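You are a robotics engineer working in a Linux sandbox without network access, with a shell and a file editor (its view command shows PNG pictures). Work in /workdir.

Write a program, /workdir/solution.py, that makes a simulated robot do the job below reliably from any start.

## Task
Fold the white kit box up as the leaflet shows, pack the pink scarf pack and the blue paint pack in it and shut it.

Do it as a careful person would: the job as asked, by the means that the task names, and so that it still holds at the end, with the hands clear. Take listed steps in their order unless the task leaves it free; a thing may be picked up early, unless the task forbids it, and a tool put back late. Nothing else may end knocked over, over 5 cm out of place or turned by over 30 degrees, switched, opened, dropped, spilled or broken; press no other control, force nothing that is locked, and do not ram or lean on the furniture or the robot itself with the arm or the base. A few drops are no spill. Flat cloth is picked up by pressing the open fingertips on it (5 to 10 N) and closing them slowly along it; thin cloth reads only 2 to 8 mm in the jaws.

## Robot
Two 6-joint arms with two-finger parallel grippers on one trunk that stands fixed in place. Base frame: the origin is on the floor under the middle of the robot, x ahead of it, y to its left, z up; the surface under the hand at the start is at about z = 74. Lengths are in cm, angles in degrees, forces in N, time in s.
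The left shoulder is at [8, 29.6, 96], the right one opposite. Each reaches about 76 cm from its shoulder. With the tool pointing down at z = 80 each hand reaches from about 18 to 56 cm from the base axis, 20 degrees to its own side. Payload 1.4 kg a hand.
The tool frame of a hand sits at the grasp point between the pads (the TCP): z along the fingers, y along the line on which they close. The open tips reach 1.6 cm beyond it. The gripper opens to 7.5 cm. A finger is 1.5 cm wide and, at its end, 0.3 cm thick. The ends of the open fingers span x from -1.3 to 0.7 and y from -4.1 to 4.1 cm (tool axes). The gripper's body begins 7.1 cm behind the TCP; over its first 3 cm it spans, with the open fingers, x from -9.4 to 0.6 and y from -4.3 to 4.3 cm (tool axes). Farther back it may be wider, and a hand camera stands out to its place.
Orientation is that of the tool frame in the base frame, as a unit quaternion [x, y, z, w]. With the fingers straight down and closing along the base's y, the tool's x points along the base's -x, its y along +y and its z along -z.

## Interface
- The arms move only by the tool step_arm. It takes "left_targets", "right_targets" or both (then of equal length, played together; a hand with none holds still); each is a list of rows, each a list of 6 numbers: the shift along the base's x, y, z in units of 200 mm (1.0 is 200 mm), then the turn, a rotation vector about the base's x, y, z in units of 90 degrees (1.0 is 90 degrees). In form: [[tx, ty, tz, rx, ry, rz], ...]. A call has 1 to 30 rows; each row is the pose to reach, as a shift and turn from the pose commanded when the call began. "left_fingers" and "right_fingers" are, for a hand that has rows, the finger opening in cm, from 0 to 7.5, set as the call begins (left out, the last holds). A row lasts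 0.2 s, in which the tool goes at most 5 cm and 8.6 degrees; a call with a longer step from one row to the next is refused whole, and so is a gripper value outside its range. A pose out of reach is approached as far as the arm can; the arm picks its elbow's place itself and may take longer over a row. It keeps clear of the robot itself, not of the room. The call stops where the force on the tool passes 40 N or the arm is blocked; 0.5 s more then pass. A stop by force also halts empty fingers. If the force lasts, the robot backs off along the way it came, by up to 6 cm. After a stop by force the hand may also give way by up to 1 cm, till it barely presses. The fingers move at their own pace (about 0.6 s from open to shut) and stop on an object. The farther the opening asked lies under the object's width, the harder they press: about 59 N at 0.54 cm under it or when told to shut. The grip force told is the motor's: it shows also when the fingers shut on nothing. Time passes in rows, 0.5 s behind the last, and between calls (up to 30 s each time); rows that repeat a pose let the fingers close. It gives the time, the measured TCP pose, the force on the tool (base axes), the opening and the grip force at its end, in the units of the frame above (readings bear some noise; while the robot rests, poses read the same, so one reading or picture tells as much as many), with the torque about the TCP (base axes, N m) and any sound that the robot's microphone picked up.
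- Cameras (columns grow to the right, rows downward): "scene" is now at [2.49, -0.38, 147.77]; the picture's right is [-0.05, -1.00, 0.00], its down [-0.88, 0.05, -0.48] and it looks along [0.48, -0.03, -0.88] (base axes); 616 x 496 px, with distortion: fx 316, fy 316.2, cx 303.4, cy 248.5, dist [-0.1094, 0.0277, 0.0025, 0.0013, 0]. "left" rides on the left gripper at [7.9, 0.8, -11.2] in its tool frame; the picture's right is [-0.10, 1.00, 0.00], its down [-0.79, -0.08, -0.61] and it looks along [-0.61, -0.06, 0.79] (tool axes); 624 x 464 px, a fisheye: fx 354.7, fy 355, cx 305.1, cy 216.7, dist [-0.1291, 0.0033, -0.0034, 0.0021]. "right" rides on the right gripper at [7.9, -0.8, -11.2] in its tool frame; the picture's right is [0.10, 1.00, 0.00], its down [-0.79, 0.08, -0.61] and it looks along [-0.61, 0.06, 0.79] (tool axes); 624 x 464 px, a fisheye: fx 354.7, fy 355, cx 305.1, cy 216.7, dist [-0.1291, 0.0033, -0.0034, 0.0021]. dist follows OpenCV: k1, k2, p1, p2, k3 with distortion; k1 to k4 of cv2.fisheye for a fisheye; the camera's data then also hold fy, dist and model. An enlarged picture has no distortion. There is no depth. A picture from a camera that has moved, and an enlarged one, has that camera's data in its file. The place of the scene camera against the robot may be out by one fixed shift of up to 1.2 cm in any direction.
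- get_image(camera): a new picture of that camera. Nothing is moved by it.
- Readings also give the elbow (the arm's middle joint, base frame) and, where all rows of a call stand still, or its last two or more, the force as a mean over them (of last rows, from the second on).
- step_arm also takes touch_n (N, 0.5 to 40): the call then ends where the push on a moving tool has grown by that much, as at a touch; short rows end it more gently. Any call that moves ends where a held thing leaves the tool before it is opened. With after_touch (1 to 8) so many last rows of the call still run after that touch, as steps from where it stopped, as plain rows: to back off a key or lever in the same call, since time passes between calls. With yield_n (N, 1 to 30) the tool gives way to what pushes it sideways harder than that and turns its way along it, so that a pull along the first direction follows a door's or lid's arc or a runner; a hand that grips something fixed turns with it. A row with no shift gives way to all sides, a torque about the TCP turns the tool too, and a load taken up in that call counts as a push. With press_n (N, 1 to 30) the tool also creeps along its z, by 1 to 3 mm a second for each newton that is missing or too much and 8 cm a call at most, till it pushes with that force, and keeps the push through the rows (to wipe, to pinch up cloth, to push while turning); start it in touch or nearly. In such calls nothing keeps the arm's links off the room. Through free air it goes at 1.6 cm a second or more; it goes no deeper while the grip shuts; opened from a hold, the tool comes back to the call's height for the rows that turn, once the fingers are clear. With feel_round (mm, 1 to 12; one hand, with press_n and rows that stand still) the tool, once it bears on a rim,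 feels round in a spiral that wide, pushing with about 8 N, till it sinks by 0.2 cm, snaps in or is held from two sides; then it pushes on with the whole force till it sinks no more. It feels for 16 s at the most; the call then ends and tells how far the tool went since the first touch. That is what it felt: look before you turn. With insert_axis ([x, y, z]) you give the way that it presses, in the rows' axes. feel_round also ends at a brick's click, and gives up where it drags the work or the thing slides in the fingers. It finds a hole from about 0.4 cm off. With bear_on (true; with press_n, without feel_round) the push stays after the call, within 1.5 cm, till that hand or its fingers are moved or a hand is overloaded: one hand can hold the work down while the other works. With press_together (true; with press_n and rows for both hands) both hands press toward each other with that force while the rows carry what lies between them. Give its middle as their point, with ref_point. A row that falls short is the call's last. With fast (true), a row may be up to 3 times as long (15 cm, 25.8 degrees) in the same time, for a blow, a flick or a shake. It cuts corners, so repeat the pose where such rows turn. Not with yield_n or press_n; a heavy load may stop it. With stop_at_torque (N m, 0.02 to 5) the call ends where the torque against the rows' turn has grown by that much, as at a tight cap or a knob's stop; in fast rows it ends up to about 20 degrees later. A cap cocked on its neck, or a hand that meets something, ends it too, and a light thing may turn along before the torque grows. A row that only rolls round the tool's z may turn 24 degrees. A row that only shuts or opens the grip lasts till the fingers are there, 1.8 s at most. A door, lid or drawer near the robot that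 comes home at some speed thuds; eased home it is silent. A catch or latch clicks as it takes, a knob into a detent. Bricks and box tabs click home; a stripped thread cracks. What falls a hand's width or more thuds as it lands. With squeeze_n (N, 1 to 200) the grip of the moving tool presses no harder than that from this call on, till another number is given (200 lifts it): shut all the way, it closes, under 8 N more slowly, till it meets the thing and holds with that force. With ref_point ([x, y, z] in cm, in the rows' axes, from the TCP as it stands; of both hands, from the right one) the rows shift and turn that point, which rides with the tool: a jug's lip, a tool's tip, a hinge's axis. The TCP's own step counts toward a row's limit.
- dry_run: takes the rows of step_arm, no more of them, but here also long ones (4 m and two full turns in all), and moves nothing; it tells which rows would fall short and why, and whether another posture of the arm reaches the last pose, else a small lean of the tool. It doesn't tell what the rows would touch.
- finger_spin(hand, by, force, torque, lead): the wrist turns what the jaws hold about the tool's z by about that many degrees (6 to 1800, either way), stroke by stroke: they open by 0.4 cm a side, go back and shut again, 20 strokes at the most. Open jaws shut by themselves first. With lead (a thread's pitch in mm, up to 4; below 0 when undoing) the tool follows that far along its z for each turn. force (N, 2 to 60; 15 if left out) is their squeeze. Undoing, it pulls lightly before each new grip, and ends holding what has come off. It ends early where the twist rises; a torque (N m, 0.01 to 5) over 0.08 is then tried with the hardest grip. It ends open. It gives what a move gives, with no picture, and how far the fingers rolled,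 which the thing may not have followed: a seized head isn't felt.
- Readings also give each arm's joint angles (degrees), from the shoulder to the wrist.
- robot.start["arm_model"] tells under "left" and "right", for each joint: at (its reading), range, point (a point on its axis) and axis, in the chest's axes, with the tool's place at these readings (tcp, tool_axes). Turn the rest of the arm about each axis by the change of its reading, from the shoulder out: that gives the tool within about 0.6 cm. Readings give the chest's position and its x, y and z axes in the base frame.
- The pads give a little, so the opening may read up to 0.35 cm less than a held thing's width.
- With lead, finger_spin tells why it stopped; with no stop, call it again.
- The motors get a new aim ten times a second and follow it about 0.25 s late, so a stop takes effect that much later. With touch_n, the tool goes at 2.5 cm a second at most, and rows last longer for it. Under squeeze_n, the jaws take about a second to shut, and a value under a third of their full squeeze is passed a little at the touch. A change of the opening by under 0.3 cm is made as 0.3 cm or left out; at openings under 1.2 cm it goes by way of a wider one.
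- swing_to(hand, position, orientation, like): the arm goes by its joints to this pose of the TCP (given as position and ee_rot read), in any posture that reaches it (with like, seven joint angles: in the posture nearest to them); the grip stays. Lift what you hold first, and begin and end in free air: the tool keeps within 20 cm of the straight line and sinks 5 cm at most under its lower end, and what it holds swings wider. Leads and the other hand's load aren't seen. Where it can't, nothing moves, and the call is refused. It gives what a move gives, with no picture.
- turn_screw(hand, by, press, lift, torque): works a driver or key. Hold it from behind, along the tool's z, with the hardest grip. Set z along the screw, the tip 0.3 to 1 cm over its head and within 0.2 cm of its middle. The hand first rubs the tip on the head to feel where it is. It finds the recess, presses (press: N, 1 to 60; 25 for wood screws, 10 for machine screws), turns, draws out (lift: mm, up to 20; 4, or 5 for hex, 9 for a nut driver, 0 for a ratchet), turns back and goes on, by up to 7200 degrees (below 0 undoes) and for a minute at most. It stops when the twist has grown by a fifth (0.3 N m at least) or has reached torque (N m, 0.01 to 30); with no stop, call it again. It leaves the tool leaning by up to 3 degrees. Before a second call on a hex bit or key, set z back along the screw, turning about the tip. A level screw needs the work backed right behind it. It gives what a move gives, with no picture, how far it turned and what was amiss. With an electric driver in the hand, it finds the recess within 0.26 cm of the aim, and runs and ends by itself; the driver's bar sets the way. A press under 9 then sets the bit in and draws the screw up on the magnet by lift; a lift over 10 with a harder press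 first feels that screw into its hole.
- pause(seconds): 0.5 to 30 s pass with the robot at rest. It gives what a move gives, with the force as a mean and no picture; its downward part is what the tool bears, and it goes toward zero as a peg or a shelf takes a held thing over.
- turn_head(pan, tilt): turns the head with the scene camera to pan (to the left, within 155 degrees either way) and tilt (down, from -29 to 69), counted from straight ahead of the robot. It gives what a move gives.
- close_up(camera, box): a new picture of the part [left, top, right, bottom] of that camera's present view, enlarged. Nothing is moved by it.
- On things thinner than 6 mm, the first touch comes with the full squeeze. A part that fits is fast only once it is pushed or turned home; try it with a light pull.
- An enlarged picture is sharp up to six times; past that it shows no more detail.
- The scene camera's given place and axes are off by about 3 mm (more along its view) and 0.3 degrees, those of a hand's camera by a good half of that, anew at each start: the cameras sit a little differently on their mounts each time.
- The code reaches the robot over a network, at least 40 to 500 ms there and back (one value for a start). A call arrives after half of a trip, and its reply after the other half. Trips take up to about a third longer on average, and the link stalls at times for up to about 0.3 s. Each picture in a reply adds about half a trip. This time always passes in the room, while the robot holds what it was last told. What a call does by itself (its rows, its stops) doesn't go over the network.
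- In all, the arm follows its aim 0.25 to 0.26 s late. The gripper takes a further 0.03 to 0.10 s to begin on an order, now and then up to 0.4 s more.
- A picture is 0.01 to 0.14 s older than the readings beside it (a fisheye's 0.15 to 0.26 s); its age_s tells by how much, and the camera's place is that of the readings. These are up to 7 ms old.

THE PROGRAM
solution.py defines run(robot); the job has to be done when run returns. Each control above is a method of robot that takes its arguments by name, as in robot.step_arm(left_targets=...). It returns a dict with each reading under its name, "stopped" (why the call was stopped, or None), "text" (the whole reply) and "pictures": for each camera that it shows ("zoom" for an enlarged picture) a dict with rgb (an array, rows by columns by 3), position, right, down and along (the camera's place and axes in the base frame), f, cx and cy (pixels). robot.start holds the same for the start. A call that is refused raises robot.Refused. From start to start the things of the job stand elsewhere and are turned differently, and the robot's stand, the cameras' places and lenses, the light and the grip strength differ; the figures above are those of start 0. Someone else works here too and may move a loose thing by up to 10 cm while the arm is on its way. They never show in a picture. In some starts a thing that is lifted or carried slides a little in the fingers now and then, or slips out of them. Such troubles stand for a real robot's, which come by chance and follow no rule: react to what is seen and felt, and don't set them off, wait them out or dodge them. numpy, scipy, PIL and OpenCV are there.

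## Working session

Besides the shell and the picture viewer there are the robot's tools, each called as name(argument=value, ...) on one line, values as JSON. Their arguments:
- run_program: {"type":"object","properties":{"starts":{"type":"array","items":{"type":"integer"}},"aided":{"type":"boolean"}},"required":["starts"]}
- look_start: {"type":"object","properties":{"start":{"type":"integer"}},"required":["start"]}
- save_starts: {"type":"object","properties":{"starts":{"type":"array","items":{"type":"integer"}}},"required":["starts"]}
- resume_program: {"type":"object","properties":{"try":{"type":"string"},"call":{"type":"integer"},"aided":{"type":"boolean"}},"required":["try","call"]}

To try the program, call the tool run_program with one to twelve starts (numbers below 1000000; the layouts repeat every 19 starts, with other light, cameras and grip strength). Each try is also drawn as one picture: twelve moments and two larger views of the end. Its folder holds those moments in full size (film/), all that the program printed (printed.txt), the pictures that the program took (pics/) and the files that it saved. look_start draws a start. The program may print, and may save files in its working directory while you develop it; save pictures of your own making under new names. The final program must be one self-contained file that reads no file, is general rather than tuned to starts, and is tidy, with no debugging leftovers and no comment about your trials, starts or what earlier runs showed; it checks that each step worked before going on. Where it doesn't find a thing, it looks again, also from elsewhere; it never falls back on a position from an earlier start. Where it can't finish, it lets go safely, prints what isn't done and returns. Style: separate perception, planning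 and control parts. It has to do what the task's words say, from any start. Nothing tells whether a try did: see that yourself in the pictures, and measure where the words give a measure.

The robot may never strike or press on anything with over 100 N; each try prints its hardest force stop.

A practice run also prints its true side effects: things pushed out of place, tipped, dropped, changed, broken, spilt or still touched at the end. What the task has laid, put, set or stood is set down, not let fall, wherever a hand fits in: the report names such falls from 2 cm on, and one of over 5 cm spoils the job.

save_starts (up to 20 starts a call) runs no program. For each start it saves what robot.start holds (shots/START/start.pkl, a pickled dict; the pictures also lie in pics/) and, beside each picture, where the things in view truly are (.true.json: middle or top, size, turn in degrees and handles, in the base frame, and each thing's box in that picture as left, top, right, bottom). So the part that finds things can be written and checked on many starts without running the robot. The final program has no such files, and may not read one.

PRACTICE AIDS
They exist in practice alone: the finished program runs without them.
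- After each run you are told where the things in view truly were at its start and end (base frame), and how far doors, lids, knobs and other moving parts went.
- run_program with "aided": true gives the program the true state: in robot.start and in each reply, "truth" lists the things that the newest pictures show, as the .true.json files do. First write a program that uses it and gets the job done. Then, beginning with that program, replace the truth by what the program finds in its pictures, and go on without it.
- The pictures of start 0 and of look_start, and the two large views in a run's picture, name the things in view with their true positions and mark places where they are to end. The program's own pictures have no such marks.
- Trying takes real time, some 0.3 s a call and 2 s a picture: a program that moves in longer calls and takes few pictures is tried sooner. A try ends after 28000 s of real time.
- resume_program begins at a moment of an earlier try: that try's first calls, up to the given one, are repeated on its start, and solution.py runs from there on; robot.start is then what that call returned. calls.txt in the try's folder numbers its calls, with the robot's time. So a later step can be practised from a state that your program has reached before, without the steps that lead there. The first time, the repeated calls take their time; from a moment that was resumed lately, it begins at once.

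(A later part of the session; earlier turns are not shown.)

```bash
cd /workdir && ls -la . src tools && cat src/1_model.py
```

```text
.:
total 144
drwxr-xr-x  9 agent agent  4096 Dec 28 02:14 .
drwxr-xr-x 22 root  root   4096 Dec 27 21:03 ..
drwxr-xr-x  2 agent agent  4096 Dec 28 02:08 __pycache__
-rw-r--r--  1 agent agent  7034 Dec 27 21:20 lib0.py
-rw-r--r--  1 agent agent 10019 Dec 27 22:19 lib1.py
-rw-r--r--  1 agent agent 14993 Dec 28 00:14 lib2.py
-rw-r--r--  1 agent agent  4225 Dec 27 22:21 ops1.py
-rw-r--r--  1 agent agent 23595 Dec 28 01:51 ops2.py
drwxr-xr-x  2 agent agent  4096 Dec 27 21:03 pics
drwxr-xr-x 64 agent agent  4096 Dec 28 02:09 runs
drwxr-xr-x 21 agent agent  4096 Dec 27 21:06 shots
-rw-r--r--  1 agent agent 39024 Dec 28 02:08 solution.py
drwxr-xr-x  2 agent agent  4096 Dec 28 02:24 src
drwxr-xr-x  3 agent agent  4096 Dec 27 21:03 start0
drwxr-xr-x  2 agent agent  4096 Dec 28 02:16 tools

src:
total 76
drwxr-xr-x 2 agent agent  4096 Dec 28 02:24 .
drwxr-xr-x 9 agent agent  4096 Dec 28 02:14 ..
-rw-r--r-- 1 agent agent 17788 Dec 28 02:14 1_model.py
-rw-r--r-- 1 agent agent 21344 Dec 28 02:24 2_perception.py
-rw-r--r-- 1 agent agent 11629 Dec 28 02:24 3_planning.py
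-rw-r--r-- 1 agent agent 11875 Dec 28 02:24 4_control.py

tools:
total 76
drwxr-xr-x 2 agent agent 4096 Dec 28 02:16 .
drwxr-xr-x 9 agent agent 4096 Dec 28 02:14 ..
-rw-r--r-- 1 agent agent 2147 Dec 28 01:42 arms1.py
-rw-r--r-- 1 agent agent 3183 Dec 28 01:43 arms2.py
-rw-r--r-- 1 agent agent  996 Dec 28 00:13 body0.py
-rw-r--r-- 1 agent agent 1845 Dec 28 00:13 body1.py
-rw-r--r-- 1 agent agent 1768 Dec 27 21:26 cal0.py
-rw-r--r-- 1 agent agent 1314 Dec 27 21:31 cal1.py
-rw-r--r-- 1 agent agent 2387 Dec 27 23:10 col0.py
-rw-r--r-- 1 agent agent 1368 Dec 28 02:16 dev.py
-rw-r--r-- 1 agent agent 3951 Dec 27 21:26 fit0.py
-rw-r--r-- 1 agent agent 2465 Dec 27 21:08 geo.py
-rw-r--r-- 1 agent agent 1181 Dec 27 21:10 kin.py
-rw-r--r-- 1 agent agent 1524 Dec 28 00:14 map0.py
-rwxr-xr-x 1 agent agent   96 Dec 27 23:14 mk.sh
-rw-r--r-- 1 agent agent  701 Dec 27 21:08 mont.py
-rw-r--r-- 1 agent agent 1058 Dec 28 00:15 packs0.py
-rw-r--r-- 1 agent agent  409 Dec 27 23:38 parked.py
-rw-r--r-- 1 agent agent 1056 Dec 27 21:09 top.py
"""Folds a mailer box up from its flat blank, packs two packs into it and shuts it.

The file has five parts: models, perception, planning, control and the steps of the job.
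Lengths are in cm, angles in degrees and forces in N.  The box frame has its origin on the table
under the middle of the box's base; its axes are u (toward the front wall), v and z (up).
"""
import itertools
from collections import namedtuple

import cv2
import numpy as np
from scipy import ndimage
from scipy.optimize import least_squares, minimize
from scipy.spatial.transform import Rotation


class Trouble(Exception):
    """The job cannot be finished."""


class Retry(Exception):
    """A step has to be planned anew from a fresh look."""


# ======================================================================================= models

X, Y, Z = np.eye(3)
TABLE = 74.0
SIGN = {'left': 1, 'right': -1}
OTHER = {'left': 'right', 'right': 'left'}


def dot(a, b):
    return (a * b).sum(-1)


def norm(v):
    return np.linalg.norm(v, axis=-1)


def unit(v):
    return v / (norm(v)[..., None] + 1e-12)


def sin(angle):
    return np.sin(np.radians(angle))


def cos(angle):
    return np.cos(np.radians(angle))


def atan(y, x):
    return np.degrees(np.arctan2(y, x))


def wrap(angle):
    return (angle + 180) % 360 - 180


def heading(angle):
    """Level unit vector(s) at this angle from the first axis."""
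    return np.stack([cos(angle), sin(angle), np.zeros(np.shape(angle))], -1)


def rising(angle):
    """Unit vector in the box's u-z plane, at this angle above u."""
    return np.array([cos(angle), 0, sin(angle)])


def rot(axis, angle):
    """Matrix (or stack of matrices) of a turn about a unit axis."""
    x, y, z = axis
    skew = np.array([[0, -z, y], [z, 0, -x], [-y, x, 0.]])
    angle = np.asarray(angle)[..., None, None]
    return np.eye(3) + sin(angle) * skew + (1 - cos(angle)) * (skew @ skew)


def turn(vector):
    return Rotation.from_rotvec(np.radians(vector)).as_matrix()


def turn_vector(matrix):
    return np.degrees(Rotation.from_matrix(matrix).as_rotvec())


def down(yaw=0., pitch=0., roll=0.):
    """Tool pointing down, its body toward the heading yaw; pitch tips the fingers that way."""
    return rot(Z, yaw) @ rot(X, roll) @ rot(Y, -pitch) @ np.diag([-1., 1, -1])


def half_planes(outline):
    """Outward normals and offsets of the convex hull of points in the plane."""
    hull = cv2.convexHull(np.float32(outline))[:, 0].astype(float)
    along = unit(np.roll(hull, -1, 0) - hull)
    normals = np.c_[along[:, 1], -along[:, 0]]
    return normals, dot(normals, hull)


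def outside(planes, points):
    """How far points lie outside a convex outline; below zero inside it."""
    normals, offsets = planes
    return (points[..., :2] @ normals.T - offsets).max(-1)


# ---------------------------------------------------------------------------------------- arms

TIP = np.array([0, 0, 1.6])
WRIST = np.array([-4.4, 0, -16.63])
UPPER_ARM, FOREARM, FOREARM_BEND, WRIST_LINK = 26.4, 25.23, 103.77, 7.4
JOINT_MIN = np.array([-148, -88, 2, -88, 2, -118.])
JOINT_MAX = np.array([173, 118, 175, 88, 178, 118.])
JOINT_STIFFNESS = np.array([80, 80, 80, 10, 10, 10.])        # N m per radian
LINK_MASS = np.array([1.5, 1.0, 0.45, 0.9])
CHEST_FRONT, CHEST_Z, CHEST_HALF = 15.3, 82.55, 2.8

Chain = namedtuple('Chain', 'tcp axes joints joint_axes')


def shoulder(hand):
    return np.array([6, 30. * SIGN[hand], 96])


def inverse(hand, tcp, axes):
    """Joint angles for tool poses; NaN where a pose is out of reach."""
    sign, wrist = SIGN[hand], tcp + axes @ WRIST - shoulder(hand)
    azimuth = atan(wrist[..., 1], wrist[..., 0])
    out, across = heading(azimuth), heading(azimuth + 90)
    x, z = axes[..., 0], axes[..., 2]
    sideways = dot(z, across)
    link = unit(z - sideways[..., None] * across)
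    link_angle = (atan(link[..., 2], dot(link, out)) + 270) % 360 - 270
    far = dot(wrist, out) - 2 - WRIST_LINK * dot(link, out)
    high = wrist[..., 2] - WRIST_LINK * link[..., 2]
    span = np.hypot(far, high)
    opening = (span ** 2 + UPPER_ARM ** 2 - FOREARM ** 2) / (2 * span * UPPER_ARM)
    upper = atan(high, far) + np.degrees(np.arccos(np.where(abs(opening) > 1, np.nan, opening)))
    q2 = 90 - upper
    q3 = FOREARM_BEND - q2 - atan(high - UPPER_ARM * sin(upper), far - UPPER_ARM * cos(upper))
    normal = np.cross(across, link)
    return np.stack([-sign * azimuth, q2, q3, 90 - q2 - q3 - link_angle,
                     90 + sign * np.degrees(np.arcsin(np.clip(sideways, -1, 1))),
                     -sign * atan(dot(x, np.cross(z, normal)), dot(x, normal))], -1)


def forward(hand, q):
    """Tool pose, joint places and joint axes for joint angles."""
    sign = SIGN[hand]
    out, across = heading(-sign * q[..., 0]), heading(90 - sign * q[..., 0])
    q2, q3, q4, q5, q6 = (q[..., k, None] for k in range(1, 6))

    def toward(elevation):
        return out * cos(elevation) + Z * sin(elevation)

    root = shoulder(hand) + 2 * out
    elbow = root + UPPER_ARM * toward(90 - q2)
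    bend = elbow + FOREARM * toward(FOREARM_BEND - q2 - q3)
    link = toward(90 - q2 - q3 - q4)
    wrist, normal = bend + WRIST_LINK * link, np.cross(link, across)
    z = link * cos(q5 - 90) + across * sign * sin(q5 - 90)
    x = -normal * cos(q6) + np.cross(z, normal) * sign * sin(q6)
    axes = np.stack([x, np.cross(z, x), z], -1)
    return Chain(wrist - axes @ WRIST, axes,
                 np.stack([root - 2 * out, root, elbow, bend, wrist, wrist], -2),
                 np.stack([-sign * Z + 0 * out, across, across, across, sign * normal, -sign * z], -2))


def joint_margin(q):
    return np.nan_to_num(np.minimum(q - JOINT_MIN, JOINT_MAX - q).min(-1), nan=-50)


def jacobian(hand, q, at):
    """Motion of the tool's point `at` for each joint, in m per radian."""
    chain = forward(hand, q)
    return np.cross(chain.joint_axes, (chain.tcp + chain.axes @ at - chain.joints) / 100)


def gravity_torque(hand, q):
    chain = forward(hand, q)
    joints = chain.joints
    centres = np.vstack([(joints[1:4] + joints[2:5]) / 2, joints[4] + 6 * chain.axes[:, 2]])
    moments = np.cross((centres - joints[:, None]) / 100, -9.81 * LINK_MASS[:, None] * Z)
    borne = np.arange(4) >= np.minimum(np.arange(6) - 1, 3)[:, None]
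    return dot((moments * borne[..., None]).sum(1), chain.joint_axes)


def both_sides(balls):
    return np.array([(x, sign * y, z, r) for x, y, z, r in balls for sign in ((1, -1) if y else (1,))])


# Balls (x, y, z, radius) that cover the open hand, for keeping off the trunk and the leaflet.
HAND_COVER = both_sides([(-1.33, 2.95, -2.48, 3.49), (-8.07, 4.64, -6.13, 2.85), (-.33, 4.69, -5.47, 2.64),
                         (.15, 3.85, 1.25, 1.43), (-4.5, 3.6, -10, 3.57), (8.69, 0, -12.13, 2.5),
                         (5.69, 0, -11.8, 2.1)])
COVER_RADII = np.r_[HAND_COVER[:, 3], 4.14, 4.14, 5.56, 3.6, 3.6, 3.6, 4.5]
HAND_CORNERS = both_sides([(-9.4, 4.3, -7.1, 0), (.6, 4.3, -7.1, 0), (10, 2, -10.5, 0)])[:, :3]
# Closer fitting balls of the forearm, the wrist link and the hand, for keeping the arms apart.
FOREARM_BALLS = both_sides([(2.3, 0, 1.1, 3.3), (-.5, 0, -2.2, 4.6), (-1, 0, -8.2, 4.8), (-.7, 0, -16.2, 3.2),
                            (0, 0, -23.4, 5.2), (.3, 0, 1.7, 3.4)])
WRIST_BALLS = both_sides([(-.6, 0, -1.3, 3.9), (.1, 0, .9, 3.2), (-7.1, 0, .9, 2.9), (-6.9, 0, -1.9, 2.9)])
HAND_BALLS = both_sides([(8.6, 0, -12, 1.8), (4.5, 0, -12, 1.5), (-4.3, 0, -12.6, 2.8), (-9.2, 3.2, -7, 1.3),
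                         (-4.6, 3.3, -8.3, 1.4), (0, 3.7, -7.3, 1.2), (-.3, 0, 0, 1), (-2, 0, -3.5, 1.8)])
BALL_RADII = np.r_[FOREARM_BALLS[:, 3], WRIST_BALLS[:, 3], HAND_BALLS[:, 3]]


def placed(origin, axes, points):
    return origin[..., None, :] + points[..., :3] @ np.swapaxes(axes, -1, -2)


def cover(chain):
    elbow, bend, wrist = (chain.joints[..., k, :] for k in (2, 3, 4))
    links = [wrist, (bend + wrist) / 2] + [bend + (elbow - bend) * k / 4 for k in range(5)]
    return np.concatenate([placed(chain.tcp, chain.axes, HAND_COVER), np.stack(links, -2)], -2)


def balls(chain):
    parts, across = [placed(chain.tcp, chain.axes, HAND_BALLS)], chain.joint_axes[..., 1, :]
    for k, link in ((4, WRIST_BALLS), (3, FOREARM_BALLS)):
        along = unit(chain.joints[..., k, :] - chain.joints[..., k - 1, :])
        parts.insert(0, placed(chain.joints[..., k, :], np.stack([np.cross(across, along), across, along], -1), link))
    return np.concatenate(parts, -2)


def arm_gap(these, those):
    """Room between two arms, given by their balls."""
    gaps = norm(these[..., :, None, :] - those[..., None, :, :]) - BALL_RADII[:, None] - BALL_RADII
    return gaps.min((-1, -2))


def fixture_gap(chain, centres):
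    """Room between an arm (with its cover) and the trunk, and under the arm and the hand's body."""
    x, y, z = np.moveaxis(centres, -1, 0)
    chest = np.hypot(np.maximum(x - CHEST_FRONT, 0), np.maximum(abs(z - CHEST_Z) - CHEST_HALF, 0))
    shoulders = np.sqrt((x - 6.6) ** 2 + (abs(y) - 30) ** 2 + (z - 96) ** 2) - 5
    lowest = np.minimum((z - COVER_RADII)[..., len(HAND_COVER):].min(-1),
                        placed(chain.tcp, chain.axes, HAND_CORNERS)[..., 2].min(-1))
    return np.minimum((np.minimum(chest, shoulders) - COVER_RADII).min(-1), lowest - TABLE)


def hand_gap(tip, axes, opening, points):
    """Room between a hand (wedge-shaped fingers, body and camera) and the nearest of the points."""
    if not len(points):
        return np.full(tip.shape[:-1], 99.)
    local = (points - tip[..., None, :]) @ axes
    x, y, back = local[..., 0], abs(local[..., 1]) - np.asarray(opening)[..., None] / 2, -local[..., 2]
    finger = np.maximum.reduce([x - .7, -.68 * (x + .5 + 1.05 * back), -y, y - np.clip(.3 + .28 * back, .3, 2.3),
                                -back, back - 8.7])
    body = np.maximum.reduce([abs(x + 4.6) - 6, abs(local[..., 1]) - 5, 8.7 - back, back - 22])
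    camera = norm(local - [8.3, 0, -13.6]) - 2.6
    return np.minimum.reduce([finger, body, camera]).min(-1)


class ArmError:
    """How the true pose of a tool differs from its readings: joint offsets, sag and a shift."""
    SAG = np.array([0, .05, .15, .35, 1.2, 0])                 # degrees per N m
    SPREAD = np.r_[[2] * 6, .01, .05, .07, .2, .4, .01, 1.2, 1.2, .4, .3, .3, [.15] * 3, [.2] * 3]

    def __init__(self, hand, values=np.zeros(len(SPREAD))):
        self.hand = hand
        self.offset, self.sag, self.shift, tilt, self.camera_shift, camera_turn = np.split(values, [6, 12, 15, 17, 20])
        self.tilt, self.camera_turn = turn(np.r_[tilt, 0]), turn(camera_turn)

    def bend(self, q):
        return self.offset + (self.SAG + self.sag) * gravity_torque(self.hand, q)

    def true_pose(self, q):
        tcp, axes = forward(self.hand, q + self.bend(q))[:2]
        return self.tilt @ (tcp - TABLE * Z) + TABLE * Z + self.shift, self.tilt @ axes

    def joints_for(self, tcp, axes):
        q = inverse(self.hand, self.tilt.T @ (tcp - self.shift - TABLE * Z) + TABLE * Z, self.tilt.T @ axes)
        return q - self.bend(q)


# -------------------------------------------------------------------------------------- things

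CARD = 0.25
HALF_DEPTH, HALF_WIDTH, WALL, WALL_TOP, LID = 8.15, 8.65, 5.11, 0.67, 15.3

Panel = namedtuple('Panel', 'parent hinge away outline')


def mirrored(half):
    return half + [(u, -v) for u, v in half[::-1]]


def blank_panels():
    """Panels of the flat blank: a point of each one's crease, its heading from there and its outline."""
    panels = {
        'base': Panel(None, (0, 0), 0, mirrored([(8.15, 8.65), (-8.15, 8.65)])),
        'front wall': Panel('base', (8.15, 0), 0, mirrored([(13.26, 8.73), (8.15, 8.73)])),
        'wall top': Panel('front wall', (13.26, 0), 0, mirrored([(13.93, 8.28), (13.26, 8.32)])),
        'inner wall': Panel('wall top', (13.93, 0), 0, mirrored(
            [(18.76, 2.93), (19.06, 3.12), (19.06, 6.18), (18.76, 6.37), (18.76, 7.99), (13.93, 8.28)])),
        'back wall': Panel('base', (-8.15, 0), 180, mirrored([(-8.15, 8.6), (-13.26, 8.6)])),
        'lid': Panel('back wall', (-13.26, 0), 180, mirrored([(-13.26, 8.2), (-28.56, 8.2)])),
        'flap': Panel('lid', (-28.56, 0), 180, mirrored([(-28.56, 7.62), (-32.73, 6.45)]))}
    half = {
        'side': Panel('base', (0, 8.65), 90, [(7.82, 8.65), (7.82, 13.63), (-7.82, 13.63), (-7.82, 8.65)]),
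        'front ear': Panel('side', (7.82, 0), 0,
                           [(13.8, 8.88), (13.8, 12.45), (11.84, 13.45), (7.82, 13.45), (7.82, 8.88)]),
        'back ear': Panel('side', (-7.82, 0), 180,
                          [(-7.82, 8.9), (-7.82, 13.45), (-11.6, 13.45), (-13.57, 12.48), (-13.57, 8.9)]),
        'wing': Panel('lid', (-22, 8.2), 90, [(-13.82, 8.2), (-13.98, 8.98), (-14.55, 9.83), (-15.46, 10.67),
                                              (-16.86, 11.55), (-18.55, 12.37), (-26.17, 12.37), (-27.8, 8.2)])}
    for (side, sign), (name, (parent, (u, v), away, outline)) in itertools.product(SIDES.items(), half.items()):
        panels[f'{side} {name}'] = Panel(f'{side} {parent}' if parent in half else parent, (u, sign * v), sign * away,
                                         [(a, sign * b) for a, b in outline[::sign]])
    return panels


SIDES = {'right': 1, 'left': -1}
PANELS = blank_panels()
NAMES = list(PANELS)
PLANES = [half_planes(panel.outline) for panel in PANELS.values()]


def carried_by(name):
    """Numbers of the panels that turn with a crease."""
    return [NAMES.index(name)] + [k for child in NAMES if PANELS[child].parent == name for k in carried_by(child)]


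def blank_rims(step=0.4):
    """Points along the panels' rims: place, outward direction, panel number and whether the rim is cut."""
    places, outward, numbers = [], [], []
    for number, panel in enumerate(PANELS.values()):
        corners = np.c_[panel.outline, np.full(len(panel.outline), CARD / 2)]
        for a, b in zip(corners, np.roll(corners, -1, 0)):
            count = int(norm(b - a) / step)
            places += [a + (b - a) * (k + .5) / count for k in range(count)]
            outward += [np.cross(unit(b - a), Z)] * count
            numbers += [number] * count
    places, outward, numbers = np.array(places), np.array(outward), np.array(numbers)
    joined = [(outside(planes, places + .04 * outward) < 0) & (numbers != k) for k, planes in enumerate(PLANES)]
    return places, outward, numbers, ~np.any(joined, 0)


RIM, RIM_OUTWARD, RIM_PANEL, RIM_CUT = blank_rims()


class Placed:
    """Something that stands on the table."""

    def __init__(self, x, y, yaw):
        self.x, self.y, self.yaw = x, y, yaw
        self.origin, self.axes = np.array([x, y, TABLE]), rot(Z, yaw)

    def world(self, points):
        return self.origin + np.asarray(points) @ self.axes.T

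    def local(self, points):
        return (points - self.origin) @ self.axes


class Box(Placed):
    """The box: where it stands and how far each crease is folded."""

    def __init__(self, x, y, yaw, angles=None):
        super().__init__(x, y, yaw)
        self.angles = {name: 0. for name in NAMES} | (angles or {})

    def __getitem__(self, name):
        return self.angles[name]

    def at(self, x, y, yaw):
        return Box(x, y, yaw, self.angles)

    def folded(self, angles):
        return Box(self.x, self.y, self.yaw, self.angles | angles)

    def frames(self):
        """For each panel, the turn and shift that take it from the flat blank to its place."""
        frames = {None: (self.axes, self.origin)}
        for name, panel in PANELS.items():
            fold, hinge = rot(heading(panel.away - 90), self[name]), np.r_[panel.hinge, CARD / 2]
            axes, origin = frames[panel.parent]
            frames[name] = axes @ fold, axes @ (hinge - fold @ hinge) + origin
        return np.array([frames[name][0] for name in NAMES]), np.array([frames[name][1] for name in NAMES])

    def rim(self, above=-1.):
        """Points along all rims that stand at least so high above the table."""
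        axes, origins = self.frames()
        points = (dot(axes[RIM_PANEL], RIM[:, None]) + origins[RIM_PANEL])[::2]
        return points[points[:, 2] > TABLE + above]

    def outlines(self):
        return [placed(origin, axes, np.c_[panel.outline, np.full(len(panel.outline), CARD / 2)])
                for panel, axes, origin in zip(PANELS.values(), *self.frames())]


PACK_SIZES = {'pink scarf pack': np.array([11.5, 4.8, 2.0]), 'blue paint pack': np.array([11.0, 4.0, 1.8])}


class Pack(Placed):
    """A pack that lies flat, its long side along its first axis."""

    def __init__(self, name, x, y, yaw, floor=0.):
        super().__init__(x, y, yaw)
        self.name, self.size, self.floor = name, PACK_SIZES[name], floor

    def corners(self):
        return self.world(np.array(list(itertools.product((-.5, .5), (-.5, .5), (0, 1)))) * self.size + self.floor * Z)

    def rim(self):
        grid = np.array(list(itertools.product(np.linspace(-.5, .5, 11), (-.5, 0, .5), (.4, 1))))
        return self.world(grid * self.size + self.floor * Z)


class Leaflet(Placed):
    """The leaflet's board; its origin is the middle of its lower edge, and it leans back along its first axis."""
    WIDTH, DEPTH, HEIGHT = 42., 13.6, 26.5

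    def face(self, across, up):
        """Points of the board, by their place across it and their share of its height."""
        across, up = np.broadcast_arrays(across, up)
        return np.stack([up * self.DEPTH, across, up * self.HEIGHT], -1)

    def gap(self, points):
        back, across, up = np.moveaxis(self.local(points), -1, 0)
        front = (up * self.DEPTH - back * self.HEIGHT) / np.hypot(self.DEPTH, self.HEIGHT)
        return np.maximum.reduce([front, abs(across) - self.WIDTH / 2, up - self.HEIGHT])
```

```bash
cd /workdir && cat src/2_perception.py
```

```text
# =================================================================================== perception

def blueness(rgb):
    return (rgb[..., 2] - rgb[..., 0]) / (rgb.sum(-1) + 30)


def card_colour(rgb):
    """The colour cast of a picture, from the least blue of its brighter pixels."""
    pixels = cv2.GaussianBlur(rgb, (0, 0), 2)[::3, ::3].reshape(-1, 3)
    pixels = pixels[pixels.sum(1) > np.median(pixels.sum(1))]
    colour = np.median(pixels[blueness(pixels) <= np.percentile(blueness(pixels), 20)], 0)
    return colour / colour.mean()


class View:
    """A picture with its camera, and how much each pixel looks like the blue table."""

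    def __init__(self, picture, arms=None, white=None):
        self.picture, self.arms = picture, arms
        self.position = np.array(picture['position'], float)
        self.axes = np.array([picture['right'], picture['down'], picture['along']], float)
        rgb = cv2.GaussianBlur(np.float32(picture['rgb']), (0, 0), .7)
        self.white = card_colour(rgb) if white is None else white
        self.rgb = rgb / self.white
        self.table = np.clip((blueness(cv2.GaussianBlur(self.rgb, (0, 0), .8)) - .045) / .04, 0, 1)
        self.light = np.log(self.rgb[..., 0] + 15)

    def shift(self, motion, about):
        """Moves the camera by a shift and a turn about a point."""
        rotation = turn(motion[3:])
        self.position = rotation @ (self.position - about) + about + motion[:3]
        self.axes = self.axes @ rotation.T

    def project(self, points):
        return self.pixels((points - self.position) @ self.axes.T)

    def pixels(self, rays):
        picture = self.picture
        x, y = (rays[..., k] / np.maximum(rays[..., 2], 1e-3) for k in (0, 1))
        square = x * x + y * y + 1e-12
        if picture.get('model') == 'fisheye':
            angle = np.arctan(np.sqrt(square))
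            scale = angle * np.polyval([*picture['dist'][::-1], 1], angle ** 2) / np.sqrt(square)
            x, y = x * scale, y * scale
        elif picture.get('model') == 'radial':
            k1, k2, p1, p2, k3 = picture['dist']
            scale = np.polyval([k3, k2, k1, 1], square)
            x, y = (x * scale + 2 * p1 * x * y + p2 * (square + 2 * x * x),
                    y * scale + p1 * (square + 2 * y * y) + 2 * p2 * x * y)
        pixels = np.stack([x * picture['f'] + picture['cx'], y * picture.get('fy', picture['f']) + picture['cy']], -1)
        return np.where((square < 3)[..., None], pixels, -1e3)

    def sees(self, points, border=3):
        """Which points are in the picture and not behind the robot."""
        pixels = self.project(points)
        seen = ((pixels > border) & (pixels < np.array(self.table.shape[::-1]) - border)).all(-1)
        if self.arms is not None:
            rays = points - self.position
            ledge = self.position[0] + rays[..., 0] * (CHEST_Z + CHEST_HALF - self.position[2]) / rays[..., 2]
            seen &= (ledge > CHEST_FRONT + .5) | (points[..., 2] > CHEST_Z + CHEST_HALF)
            centres, radii = self.arms[:, :3] - self.position, self.arms[:, 3]
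            along = unit(rays) @ centres.T
            seen &= ~((dot(centres, centres) - along ** 2 < radii ** 2) & (along < norm(rays)[..., None])).any(-1)
        return seen


def sample(image, pixels):
    return ndimage.map_coordinates(image, [pixels[..., 1], pixels[..., 0]], order=1, cval=0)


def arm_shadow(hand, q):
    """Balls (x, y, z, radius) that cover what an arm can hide from the scene camera."""
    chain = forward(hand, q)
    upper = np.c_[np.linspace(chain.joints[0], chain.joints[2], 6), np.full(6, 6.5)]
    return np.r_[np.c_[cover(chain), COVER_RADII + .5], np.c_[balls(chain), BALL_RADII + 1], upper]


# ------------------------------------------------------------------------------ the box's edges

class Edges:
    """The rims of a box's panels as they should appear in a view, and what the picture shows there."""

    def __init__(self, view, box, panels=None):
        self.view = view
        axes, origins = box.frames()
        chosen = np.flatnonzero(np.isin(RIM_PANEL, panels)) if panels else np.arange(len(RIM))
        points = dot(axes[RIM_PANEL[chosen]], RIM[chosen, None]) + origins[RIM_PANEL[chosen]]
        seen = view.sees(points, 8) & ~self.hidden(points, axes, origins)
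        chosen, self.points = chosen[seen], points[seen]
        self.panel = RIM_PANEL[chosen]
        outward, normal = dot(axes[self.panel], RIM_OUTWARD[chosen, None]), axes[self.panel, :, 2]
        ray = unit(self.points - view.position)
        across = np.cross(np.cross(normal, outward), ray)
        self.weight = norm(across)
        self.across = unit(across) * np.where(dot(across, outward) < 0, -1, 1)[:, None]
        self.pixels = view.project(self.points)
        step = (view.project(self.points + .05 * self.across) - self.pixels) / .05
        self.scale, self.direction = norm(step), unit(step)
        self.half = CARD / 2 * abs(dot(normal, self.across)) * self.scale
        self.facing = dot(outward, ray) < 0
        self.cut = RIM_CUT[chosen]
        self.dark = self.facing & self.cut & (self.half > .6)
        self.broad = dot(outward, self.across) > .15

    def hidden(self, points, axes, origins):
        hidden = np.zeros(len(points), bool)
        for planes, frame, origin in zip(PLANES, axes, origins):
            eye, ends = ((p - origin) @ frame - CARD / 2 * Z for p in (self.view.position, points))
            behind = np.flatnonzero(ends[:, 2] * np.sign(eye[2]) < -.15)
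            ends = ends[behind]
            hidden[behind] |= outside(planes, ends + (eye - ends) * (ends[:, 2] / (ends[:, 2] - eye[2]))[:, None]) < .15
        return hidden

    def probe(self, image, offsets, further):
        return sample(image, self.pixels[:, None] + (offsets + further[:, None])[..., None] * self.direction[:, None])

    def strength(self, offsets):
        """How clearly each rim shows at these offsets (pixels): as card against table, or as a dark cut edge."""
        light, table, half = self.view.light, self.view.table, self.half
        face = np.where(self.facing, -half, half)
        step = self.probe(light, offsets, face - 1.3) - self.probe(light, offsets, face + 1.3)
        step = np.where(self.facing[:, None], (step + self.probe(light, offsets, half - 1.3)
                                               - self.probe(light, offsets, half + 1.3)), step)
        outline = step * self.probe(table, offsets, half + 3.5) * (1 - self.probe(table, offsets, face - 2.5))
        beside = np.minimum(self.probe(light, offsets, -half - 1.7), self.probe(light, offsets, half + 1.7))
        line = beside - (self.probe(light, offsets, -half / 2) + self.probe(light, offsets, half / 2)) / 2
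        return np.maximum(outline / .3, line / .2 * self.dark[:, None])

    def expected(self):
        return self.dark | (self.probe(self.view.table, np.zeros(1), self.half + 3.5)[:, 0] > .5)

    def agreement(self, slack=.08):
        """For each rim point, from -1 (the picture contradicts it) to 1 (it is seen)."""
        if not len(self.points):
            return np.zeros(0)
        found = np.clip(self.strength(np.outer(self.scale, np.linspace(-slack, slack, 5))).max(1), 0, 1)
        bare = self.probe(self.view.table, np.zeros(1), -self.half - 2.5 - slack * self.scale)[:, 0] * self.broad
        return self.weight * (found - np.maximum(.5 * self.expected(), bare) * (1 - found))

    def measure(self, reach):
        """Offsets (cm) of the rims that are found within reach, and which these are."""
        offsets = np.linspace(-reach, reach, 25)
        strength = self.strength(np.outer(self.scale, offsets)) if len(self.points) else np.zeros((0, 25))
        best = (strength * (1 - .3 * (offsets / reach) ** 2)).argmax(1)
        found = (strength.max(1) > .5) & (best > 0) & (best < 24)
        peak = np.maximum(strength - .7 * strength[np.arange(len(best)), best, None], 0)
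        peak *= abs(offsets - offsets[best, None]) < np.maximum(2 / self.scale[:, None], reach / 10)
        return (peak @ offsets / (peak.sum(1) + 1e-9))[found], found

    def motion_rows(self, about):
        """How each rim moves across itself for a shift (cm) and a turn (degrees) about a point."""
        return np.c_[self.across, np.radians(np.cross(self.points - about, self.across))]

    def crease_row(self, box, name):
        axes, origins = (part[NAMES.index(name)] for part in box.frames())
        hinge = axes @ np.r_[PANELS[name].hinge, CARD / 2] + origins
        row = self.motion_rows(hinge)[:, 3:] @ (axes @ heading(PANELS[name].away - 90))
        return row * np.isin(self.panel, carried_by(name))


def robust_step(rows, offsets, spread, reach, done):
    """Least-squares change that meets the offsets, held back by a prior on the change made so far."""
    change, prior = np.zeros(rows.shape[1]), np.diag(1 / np.square(spread))
    for width in reach * np.array([1, .5, .3, .3]):
        weights = 1 / (1 + ((offsets - rows @ change) / width) ** 2) ** 2 / .15 ** 2
        information = rows.T @ (rows * weights[:, None]) + prior
        change = np.linalg.solve(information, rows.T @ (weights * offsets) - prior @ done)
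    return change, information


def fit_box(view, box, creases=(), reaches=(.6, .3, .2), panels=None):
    """The box's place and the angles of these creases, drawn onto the edges in the view."""
    spread, done = np.r_[2, 2, 5, [4] * len(creases)], np.zeros(3 + len(creases))
    for reach in reaches:
        edges = Edges(view, box, panels)
        offsets, found = edges.measure(reach)
        rows = np.column_stack([edges.motion_rows(box.origin)[:, [0, 1, 5]]] + [edges.crease_row(box, n) for n in creases])
        change, _ = robust_step(rows[found], offsets, spread, reach, done)
        done += change
        box = box.at(box.x + change[0], box.y + change[1], box.yaw + change[2])
        box = box.folded({name: box[name] + step for name, step in zip(creases, change[3:])})
    return box


def fit_camera(view, box, about, spread, reaches):
    """Moves the view's camera till the box's edges match; returns that motion and how well it is known."""
    done, information = np.zeros(6), None
    for reach in reaches:
        edges = Edges(view, box)
        offsets, found = edges.measure(reach)
        change, information = robust_step(-edges.motion_rows(about + done[:3])[found], offsets, spread, reach, done)
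        view.shift(change, about + done[:3])
        done = np.r_[done[:3] + change[:3], turn_vector(turn(change[3:]) @ turn(done[3:]))]
    return done, information


def fit_scene_camera(view, box, done, reach):
    """Moves the scene camera and the blank together, till the blank has its true size and shape."""
    edges = Edges(view, box)
    offsets, found = edges.measure(reach)
    rows = np.c_[-edges.motion_rows(view.position), edges.motion_rows(box.origin)[:, [0, 1, 5]]]
    change, _ = robust_step(rows[found], offsets, [.01, .01, .8, .15, .15, .01, 9, 9, 9], reach, np.r_[done, 0, 0, 0])
    view.shift(change[:6], view.position)
    return change[:6], box.at(box.x + change[6], box.y + change[7], box.yaw + change[8])


def match(view, box, panels=None):
    """Share of the expected edges that the view shows, and how many were expected."""
    edges = Edges(view, box, panels)
    if not len(edges.points):
        return 0., 0
    agreement = edges.agreement(.15)
    telling = edges.expected() | (abs(agreement) > .3)
    return agreement[telling].sum() / (edges.weight[telling].sum() + 1e-9), int(telling.sum())


def scan_creases(view, box, candidates):
    """The best supported of these sets of crease angles, and its support."""
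    panels = sorted({k for name in candidates[0] for k in carried_by(name)})
    scores = [Edges(view, box.folded(angles), panels).agreement(.12).sum() for angles in candidates]
    return box.folded(candidates[int(np.argmax(scores))]), max(scores)


# ------------------------------------------------------------------------- things on the table

class TopView:
    """A scene view laid out on the table's plane."""
    STEP, CORNER = .5, np.array([0., -75.])

    def __init__(self, view):
        self.view = view
        self.points = np.dstack([np.moveaxis(np.mgrid[:200, :280], 0, -1) * self.STEP + self.CORNER,
                                 np.full((200, 280), TABLE)])
        self.seen, pixels = view.sees(self.points), view.project(self.points)
        self.table = sample(view.table, pixels) * self.seen
        self.light = sample(view.light, pixels)

    def cells(self, points):
        """Where points appear on the table's plane, as (column, row) in sixteenths of a cell."""
        eye = self.view.position
        ground = eye + (points - eye) * (TABLE - eye[2]) / (points[..., 2:] - eye[2])
        return np.int32((ground[..., :2] - self.CORNER)[..., ::-1] / self.STEP * 16)

    def mask(self, outlines):
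        mask = np.zeros(self.seen.shape, np.uint8)
        for outline in outlines:
            cv2.fillConvexPoly(mask, cv2.convexHull(self.cells(outline)), 1, shift=4)
        return mask > 0

    def borders(self, things):
        """Half planes of the table's borders, as far as they are seen beside these outlines."""
        labels, count = ndimage.label(ndimage.binary_opening(self.table > .6, iterations=2))
        areas = np.bincount(labels.ravel(), minlength=count + 1) * self.STEP ** 2
        points = self.points[(labels > 0) & (areas[labels] > 12)]
        if not len(points):
            return None
        hull = cv2.approxPolyDP(cv2.convexHull(np.float32(points[:, :2])), .8, True)[:, 0].astype(float)
        bare, normals, offsets = np.float32(self.seen & ~self.mask(things)) * (1 - self.table), [], []
        for a, b in zip(hull, np.roll(hull, -1, 0)):
            outward = np.cross(np.r_[unit(b - a), 0], Z)
            line = np.linspace(np.r_[a, TABLE], np.r_[b, TABLE], int(norm(b - a)) + 1)
            inner, outer = (self.cells(line + side * outward) / 16 for side in (-1.2, 1.5))
            if (sample(self.table, inner) * sample(bare, outer)).sum() > 10:
                normals.append(outward[:2])
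                offsets.append(outward[:2] @ a)
        return np.reshape(normals + [[1, 0]], (-1, 2)), np.array(offsets + [self.points[-1, -1, 0]])


def search_box(top, table, box, yaws, count=4):
    """The likeliest places of a box folded like this one, anywhere on the table."""
    on_table = outside(table, top.points) < 1
    white = np.float32(np.where(on_table, 1 - top.table, .3) * top.seen * (top.light > np.log(90)) - top.table)
    middle, places = box.at(45, 0, 0), []
    for yaw in yaws:
        shape = top.mask(middle.at(middle.x, middle.y, yaw).outlines())
        ring = ndimage.binary_dilation(shape, iterations=3) & ~shape
        anchor = tuple(int(k) for k in top.cells(middle.origin) // 16)
        score = sum(cv2.filter2D(image, -1, np.float32(kernel / kernel.sum()), anchor=anchor, borderType=cv2.BORDER_CONSTANT)
                    for image, kernel in ((white, shape), (np.float32(top.table), ring)))
        best = np.unravel_index(score.argmax(), score.shape)
        places.append((score[best], *top.points[best][:2], yaw))
    chosen = []
    for _, x, y, yaw in sorted(places, reverse=True):
        if all(np.hypot(x - other.x, y - other.y) > 2 or abs(wrap(yaw - other.yaw)) > 8 for other in chosen):
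            chosen.append(box.at(x, y, yaw))
    return chosen[:count]


def find_leaflet(top, table, box):
    """The leaflet, by the lower and side edges of its board against the table; None if it isn't seen."""
    board = Leaflet(0, 0, 0)
    known = np.float32(top.seen & ~top.mask(box.outlines()))
    across, up = np.linspace(-20, 20, 21), np.linspace(.04, .6, 8)
    inner = np.r_[board.face(across, .04), board.face(-20.2, up), board.face(20.2, up)]
    outer = np.r_[board.face(across, 0) - X, board.face(-22, up), board.face(22, up)]

    def score(poses):
        turned = rot(Z, poses[:, 2])
        origins = np.c_[poses[:, :2], np.full(len(poses), TABLE)]
        values = []
        for points in (inner, outer):
            cells = top.cells(placed(origins, turned, points)) / 16
            values.append((sample(known, cells), sample(top.table, cells)))
        (seen, bare), (seen_beside, table) = values
        return (seen * seen_beside * table * (1 - bare) - bare).sum(1)

    poses = np.array(list(itertools.product(range(20, 76), range(-56, 57), range(-90, 91, 4))), float)
    feet = placed(np.c_[poses[:, :2], 0 * poses[:, 0]], rot(Z, poses[:, 2]), np.array([[0, 21, 0], [0, -21, 0], [15, 0, 0]]))
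    poses = poses[outside(table, feet).max(1) < 1]
    ahead = top.cells(np.c_[poses[:, :2] + 2 * heading(poses[:, 2])[:, :2], np.full(len(poses), TABLE)]) / 16
    poses = poses[sample(top.table, ahead) < .5]
    if not len(poses):
        return None
    best = poses[np.concatenate([score(part) for part in np.array_split(poses, 20)]).argmax()]
    poses = best + np.array(list(itertools.product(np.arange(-1.5, 1.6, .25), np.arange(-1.5, 1.6, .25), range(-4, 5))))
    scores = score(poses)
    return Leaflet(*poses[scores > scores.max() - .2].mean(0)) if scores.max() > 7 else None


def pack_colour(view, name):
    red, green, blue = np.moveaxis(view.rgb / (view.rgb.sum(2, keepdims=True) + 30), 2, 0)
    if name.startswith('pink'):
        return (red - green > .022) & (blue - green > .005)
    return blue - red > .23


def find_pack(view, name, floor=0.):
    """A pack, by the outline of its colour, and how well that outline fits it; None if it isn't seen."""
    size, mask = PACK_SIZES[name], pack_colour(view, name)
    rows, columns = np.nonzero(ndimage.binary_opening(mask, np.ones((2, 2))))
    if len(rows) < 20:
        return None, 0.
    grid = np.dstack([np.moveaxis(np.mgrid[5:95:.25, -60:60:.25], 0, -1), np.full((360, 480), TABLE + floor + size[2] / 2)])
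    coloured = (sample(np.float32(mask), view.project(grid)) > .5) & view.sees(grid, 0)
    labels, count = ndimage.label(ndimage.binary_closing(coloured, iterations=3))
    if not count:
        return None, 0.
    patch = grid[labels == np.bincount(labels.ravel())[1:].argmax() + 1]
    (x, y), (a, b), yaw = cv2.minAreaRect(np.float32(patch[:, :2]))
    region = cv2.convexHull(np.float32(view.project(patch)))
    near = np.array([cv2.pointPolygonTest(region, (float(c), float(r)), True) > -2 for c, r in zip(columns, rows)])
    if near.sum() < 20:
        return None, 0.
    seen = cv2.convexHull(np.float32(np.c_[columns, rows][near]))

    def misfit(pose):
        outline = cv2.convexHull(np.float32(view.project(Pack(name, *pose[:2], 10 * pose[2], floor).corners())))
        common = cv2.intersectConvexConvex(outline, seen)[0]
        return 1 - common / (cv2.contourArea(outline) + cv2.contourArea(seen) - common)

    start = np.array([x, y, (yaw + 90 * (b > a)) / 10])
    best = minimize(misfit, start, method='Nelder-Mead',
                    options={'initial_simplex': start + np.r_[np.zeros((1, 3)), .4 * np.eye(3)], 'xatol': .01})
    return Pack(name, *best.x[:2], 10 * best.x[2], floor), 1 - best.fun


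# ---------------------------------------------------------------------------------- calibration

Sighting = namedtuple('Sighting', 'q tcp axes whitening')


def sight_hand(view, box, q, tcp, axes, search):
    """The pose of a tool, read off its camera's picture of the box; None if too little of it is seen."""
    edges = Edges(view, box)
    points, across = edges.points[edges.cut], edges.across[edges.cut]
    if len(points) < 60:
        return None
    steps = np.arange(-search, search + .1, .75)
    turns = np.array(list(itertools.product(steps, steps, steps[::3]))) @ view.axes
    rays = [(points[::2] + side * across[::2] - view.position) @ turn(turns) @ view.axes.T for side in (.5, -.5)]
    table, card = (sample(image, view.pixels(ray)) for image, ray in
                   zip((view.table, (1 - view.table) * (view.light > np.log(90))), rays))
    best = turns[(table * card).sum(1).argmax()]
    tcp, axes = turn(best) @ (tcp - view.position) + view.position, turn(best) @ axes
    view.shift(np.r_[0, 0, 0, best], view.position)
    motion, information = fit_camera(view, box, tcp, [2, 2, 2, 4, 4, 4], (1, .8, .5, .3, .2, .15))
    share, count = match(view, box)
    if share < .3 or count < 40:
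        return None
    covariance = np.linalg.inv(information) + np.diag([.08] * 3 + [.25] * 3) ** 2
    return Sighting(q, tcp + motion[:3], turn(motion[3:]) @ axes, np.linalg.cholesky(np.linalg.inv(covariance)).T)


def fit_arm(hand, sightings):
    """The errors of an arm that best explain where its camera saw the tool to be, and what is left over."""
    def residuals(values):
        error, parts = ArmError(hand, values * ArmError.SPREAD), [values]
        for sighting in sightings:
            tcp, axes = error.true_pose(sighting.q)
            parts.append(sighting.whitening @ np.r_[tcp + axes @ error.camera_shift - sighting.tcp,
                                                    turn_vector(axes @ error.camera_turn @ sighting.axes.T)])
        return np.concatenate(parts)

    result = least_squares(residuals, np.zeros(len(ArmError.SPREAD)), loss='soft_l1', f_scale=2.5, max_nfev=12)
    return ArmError(hand, result.x * ArmError.SPREAD), norm(result.fun[len(result.x):].reshape(-1, 6))
```

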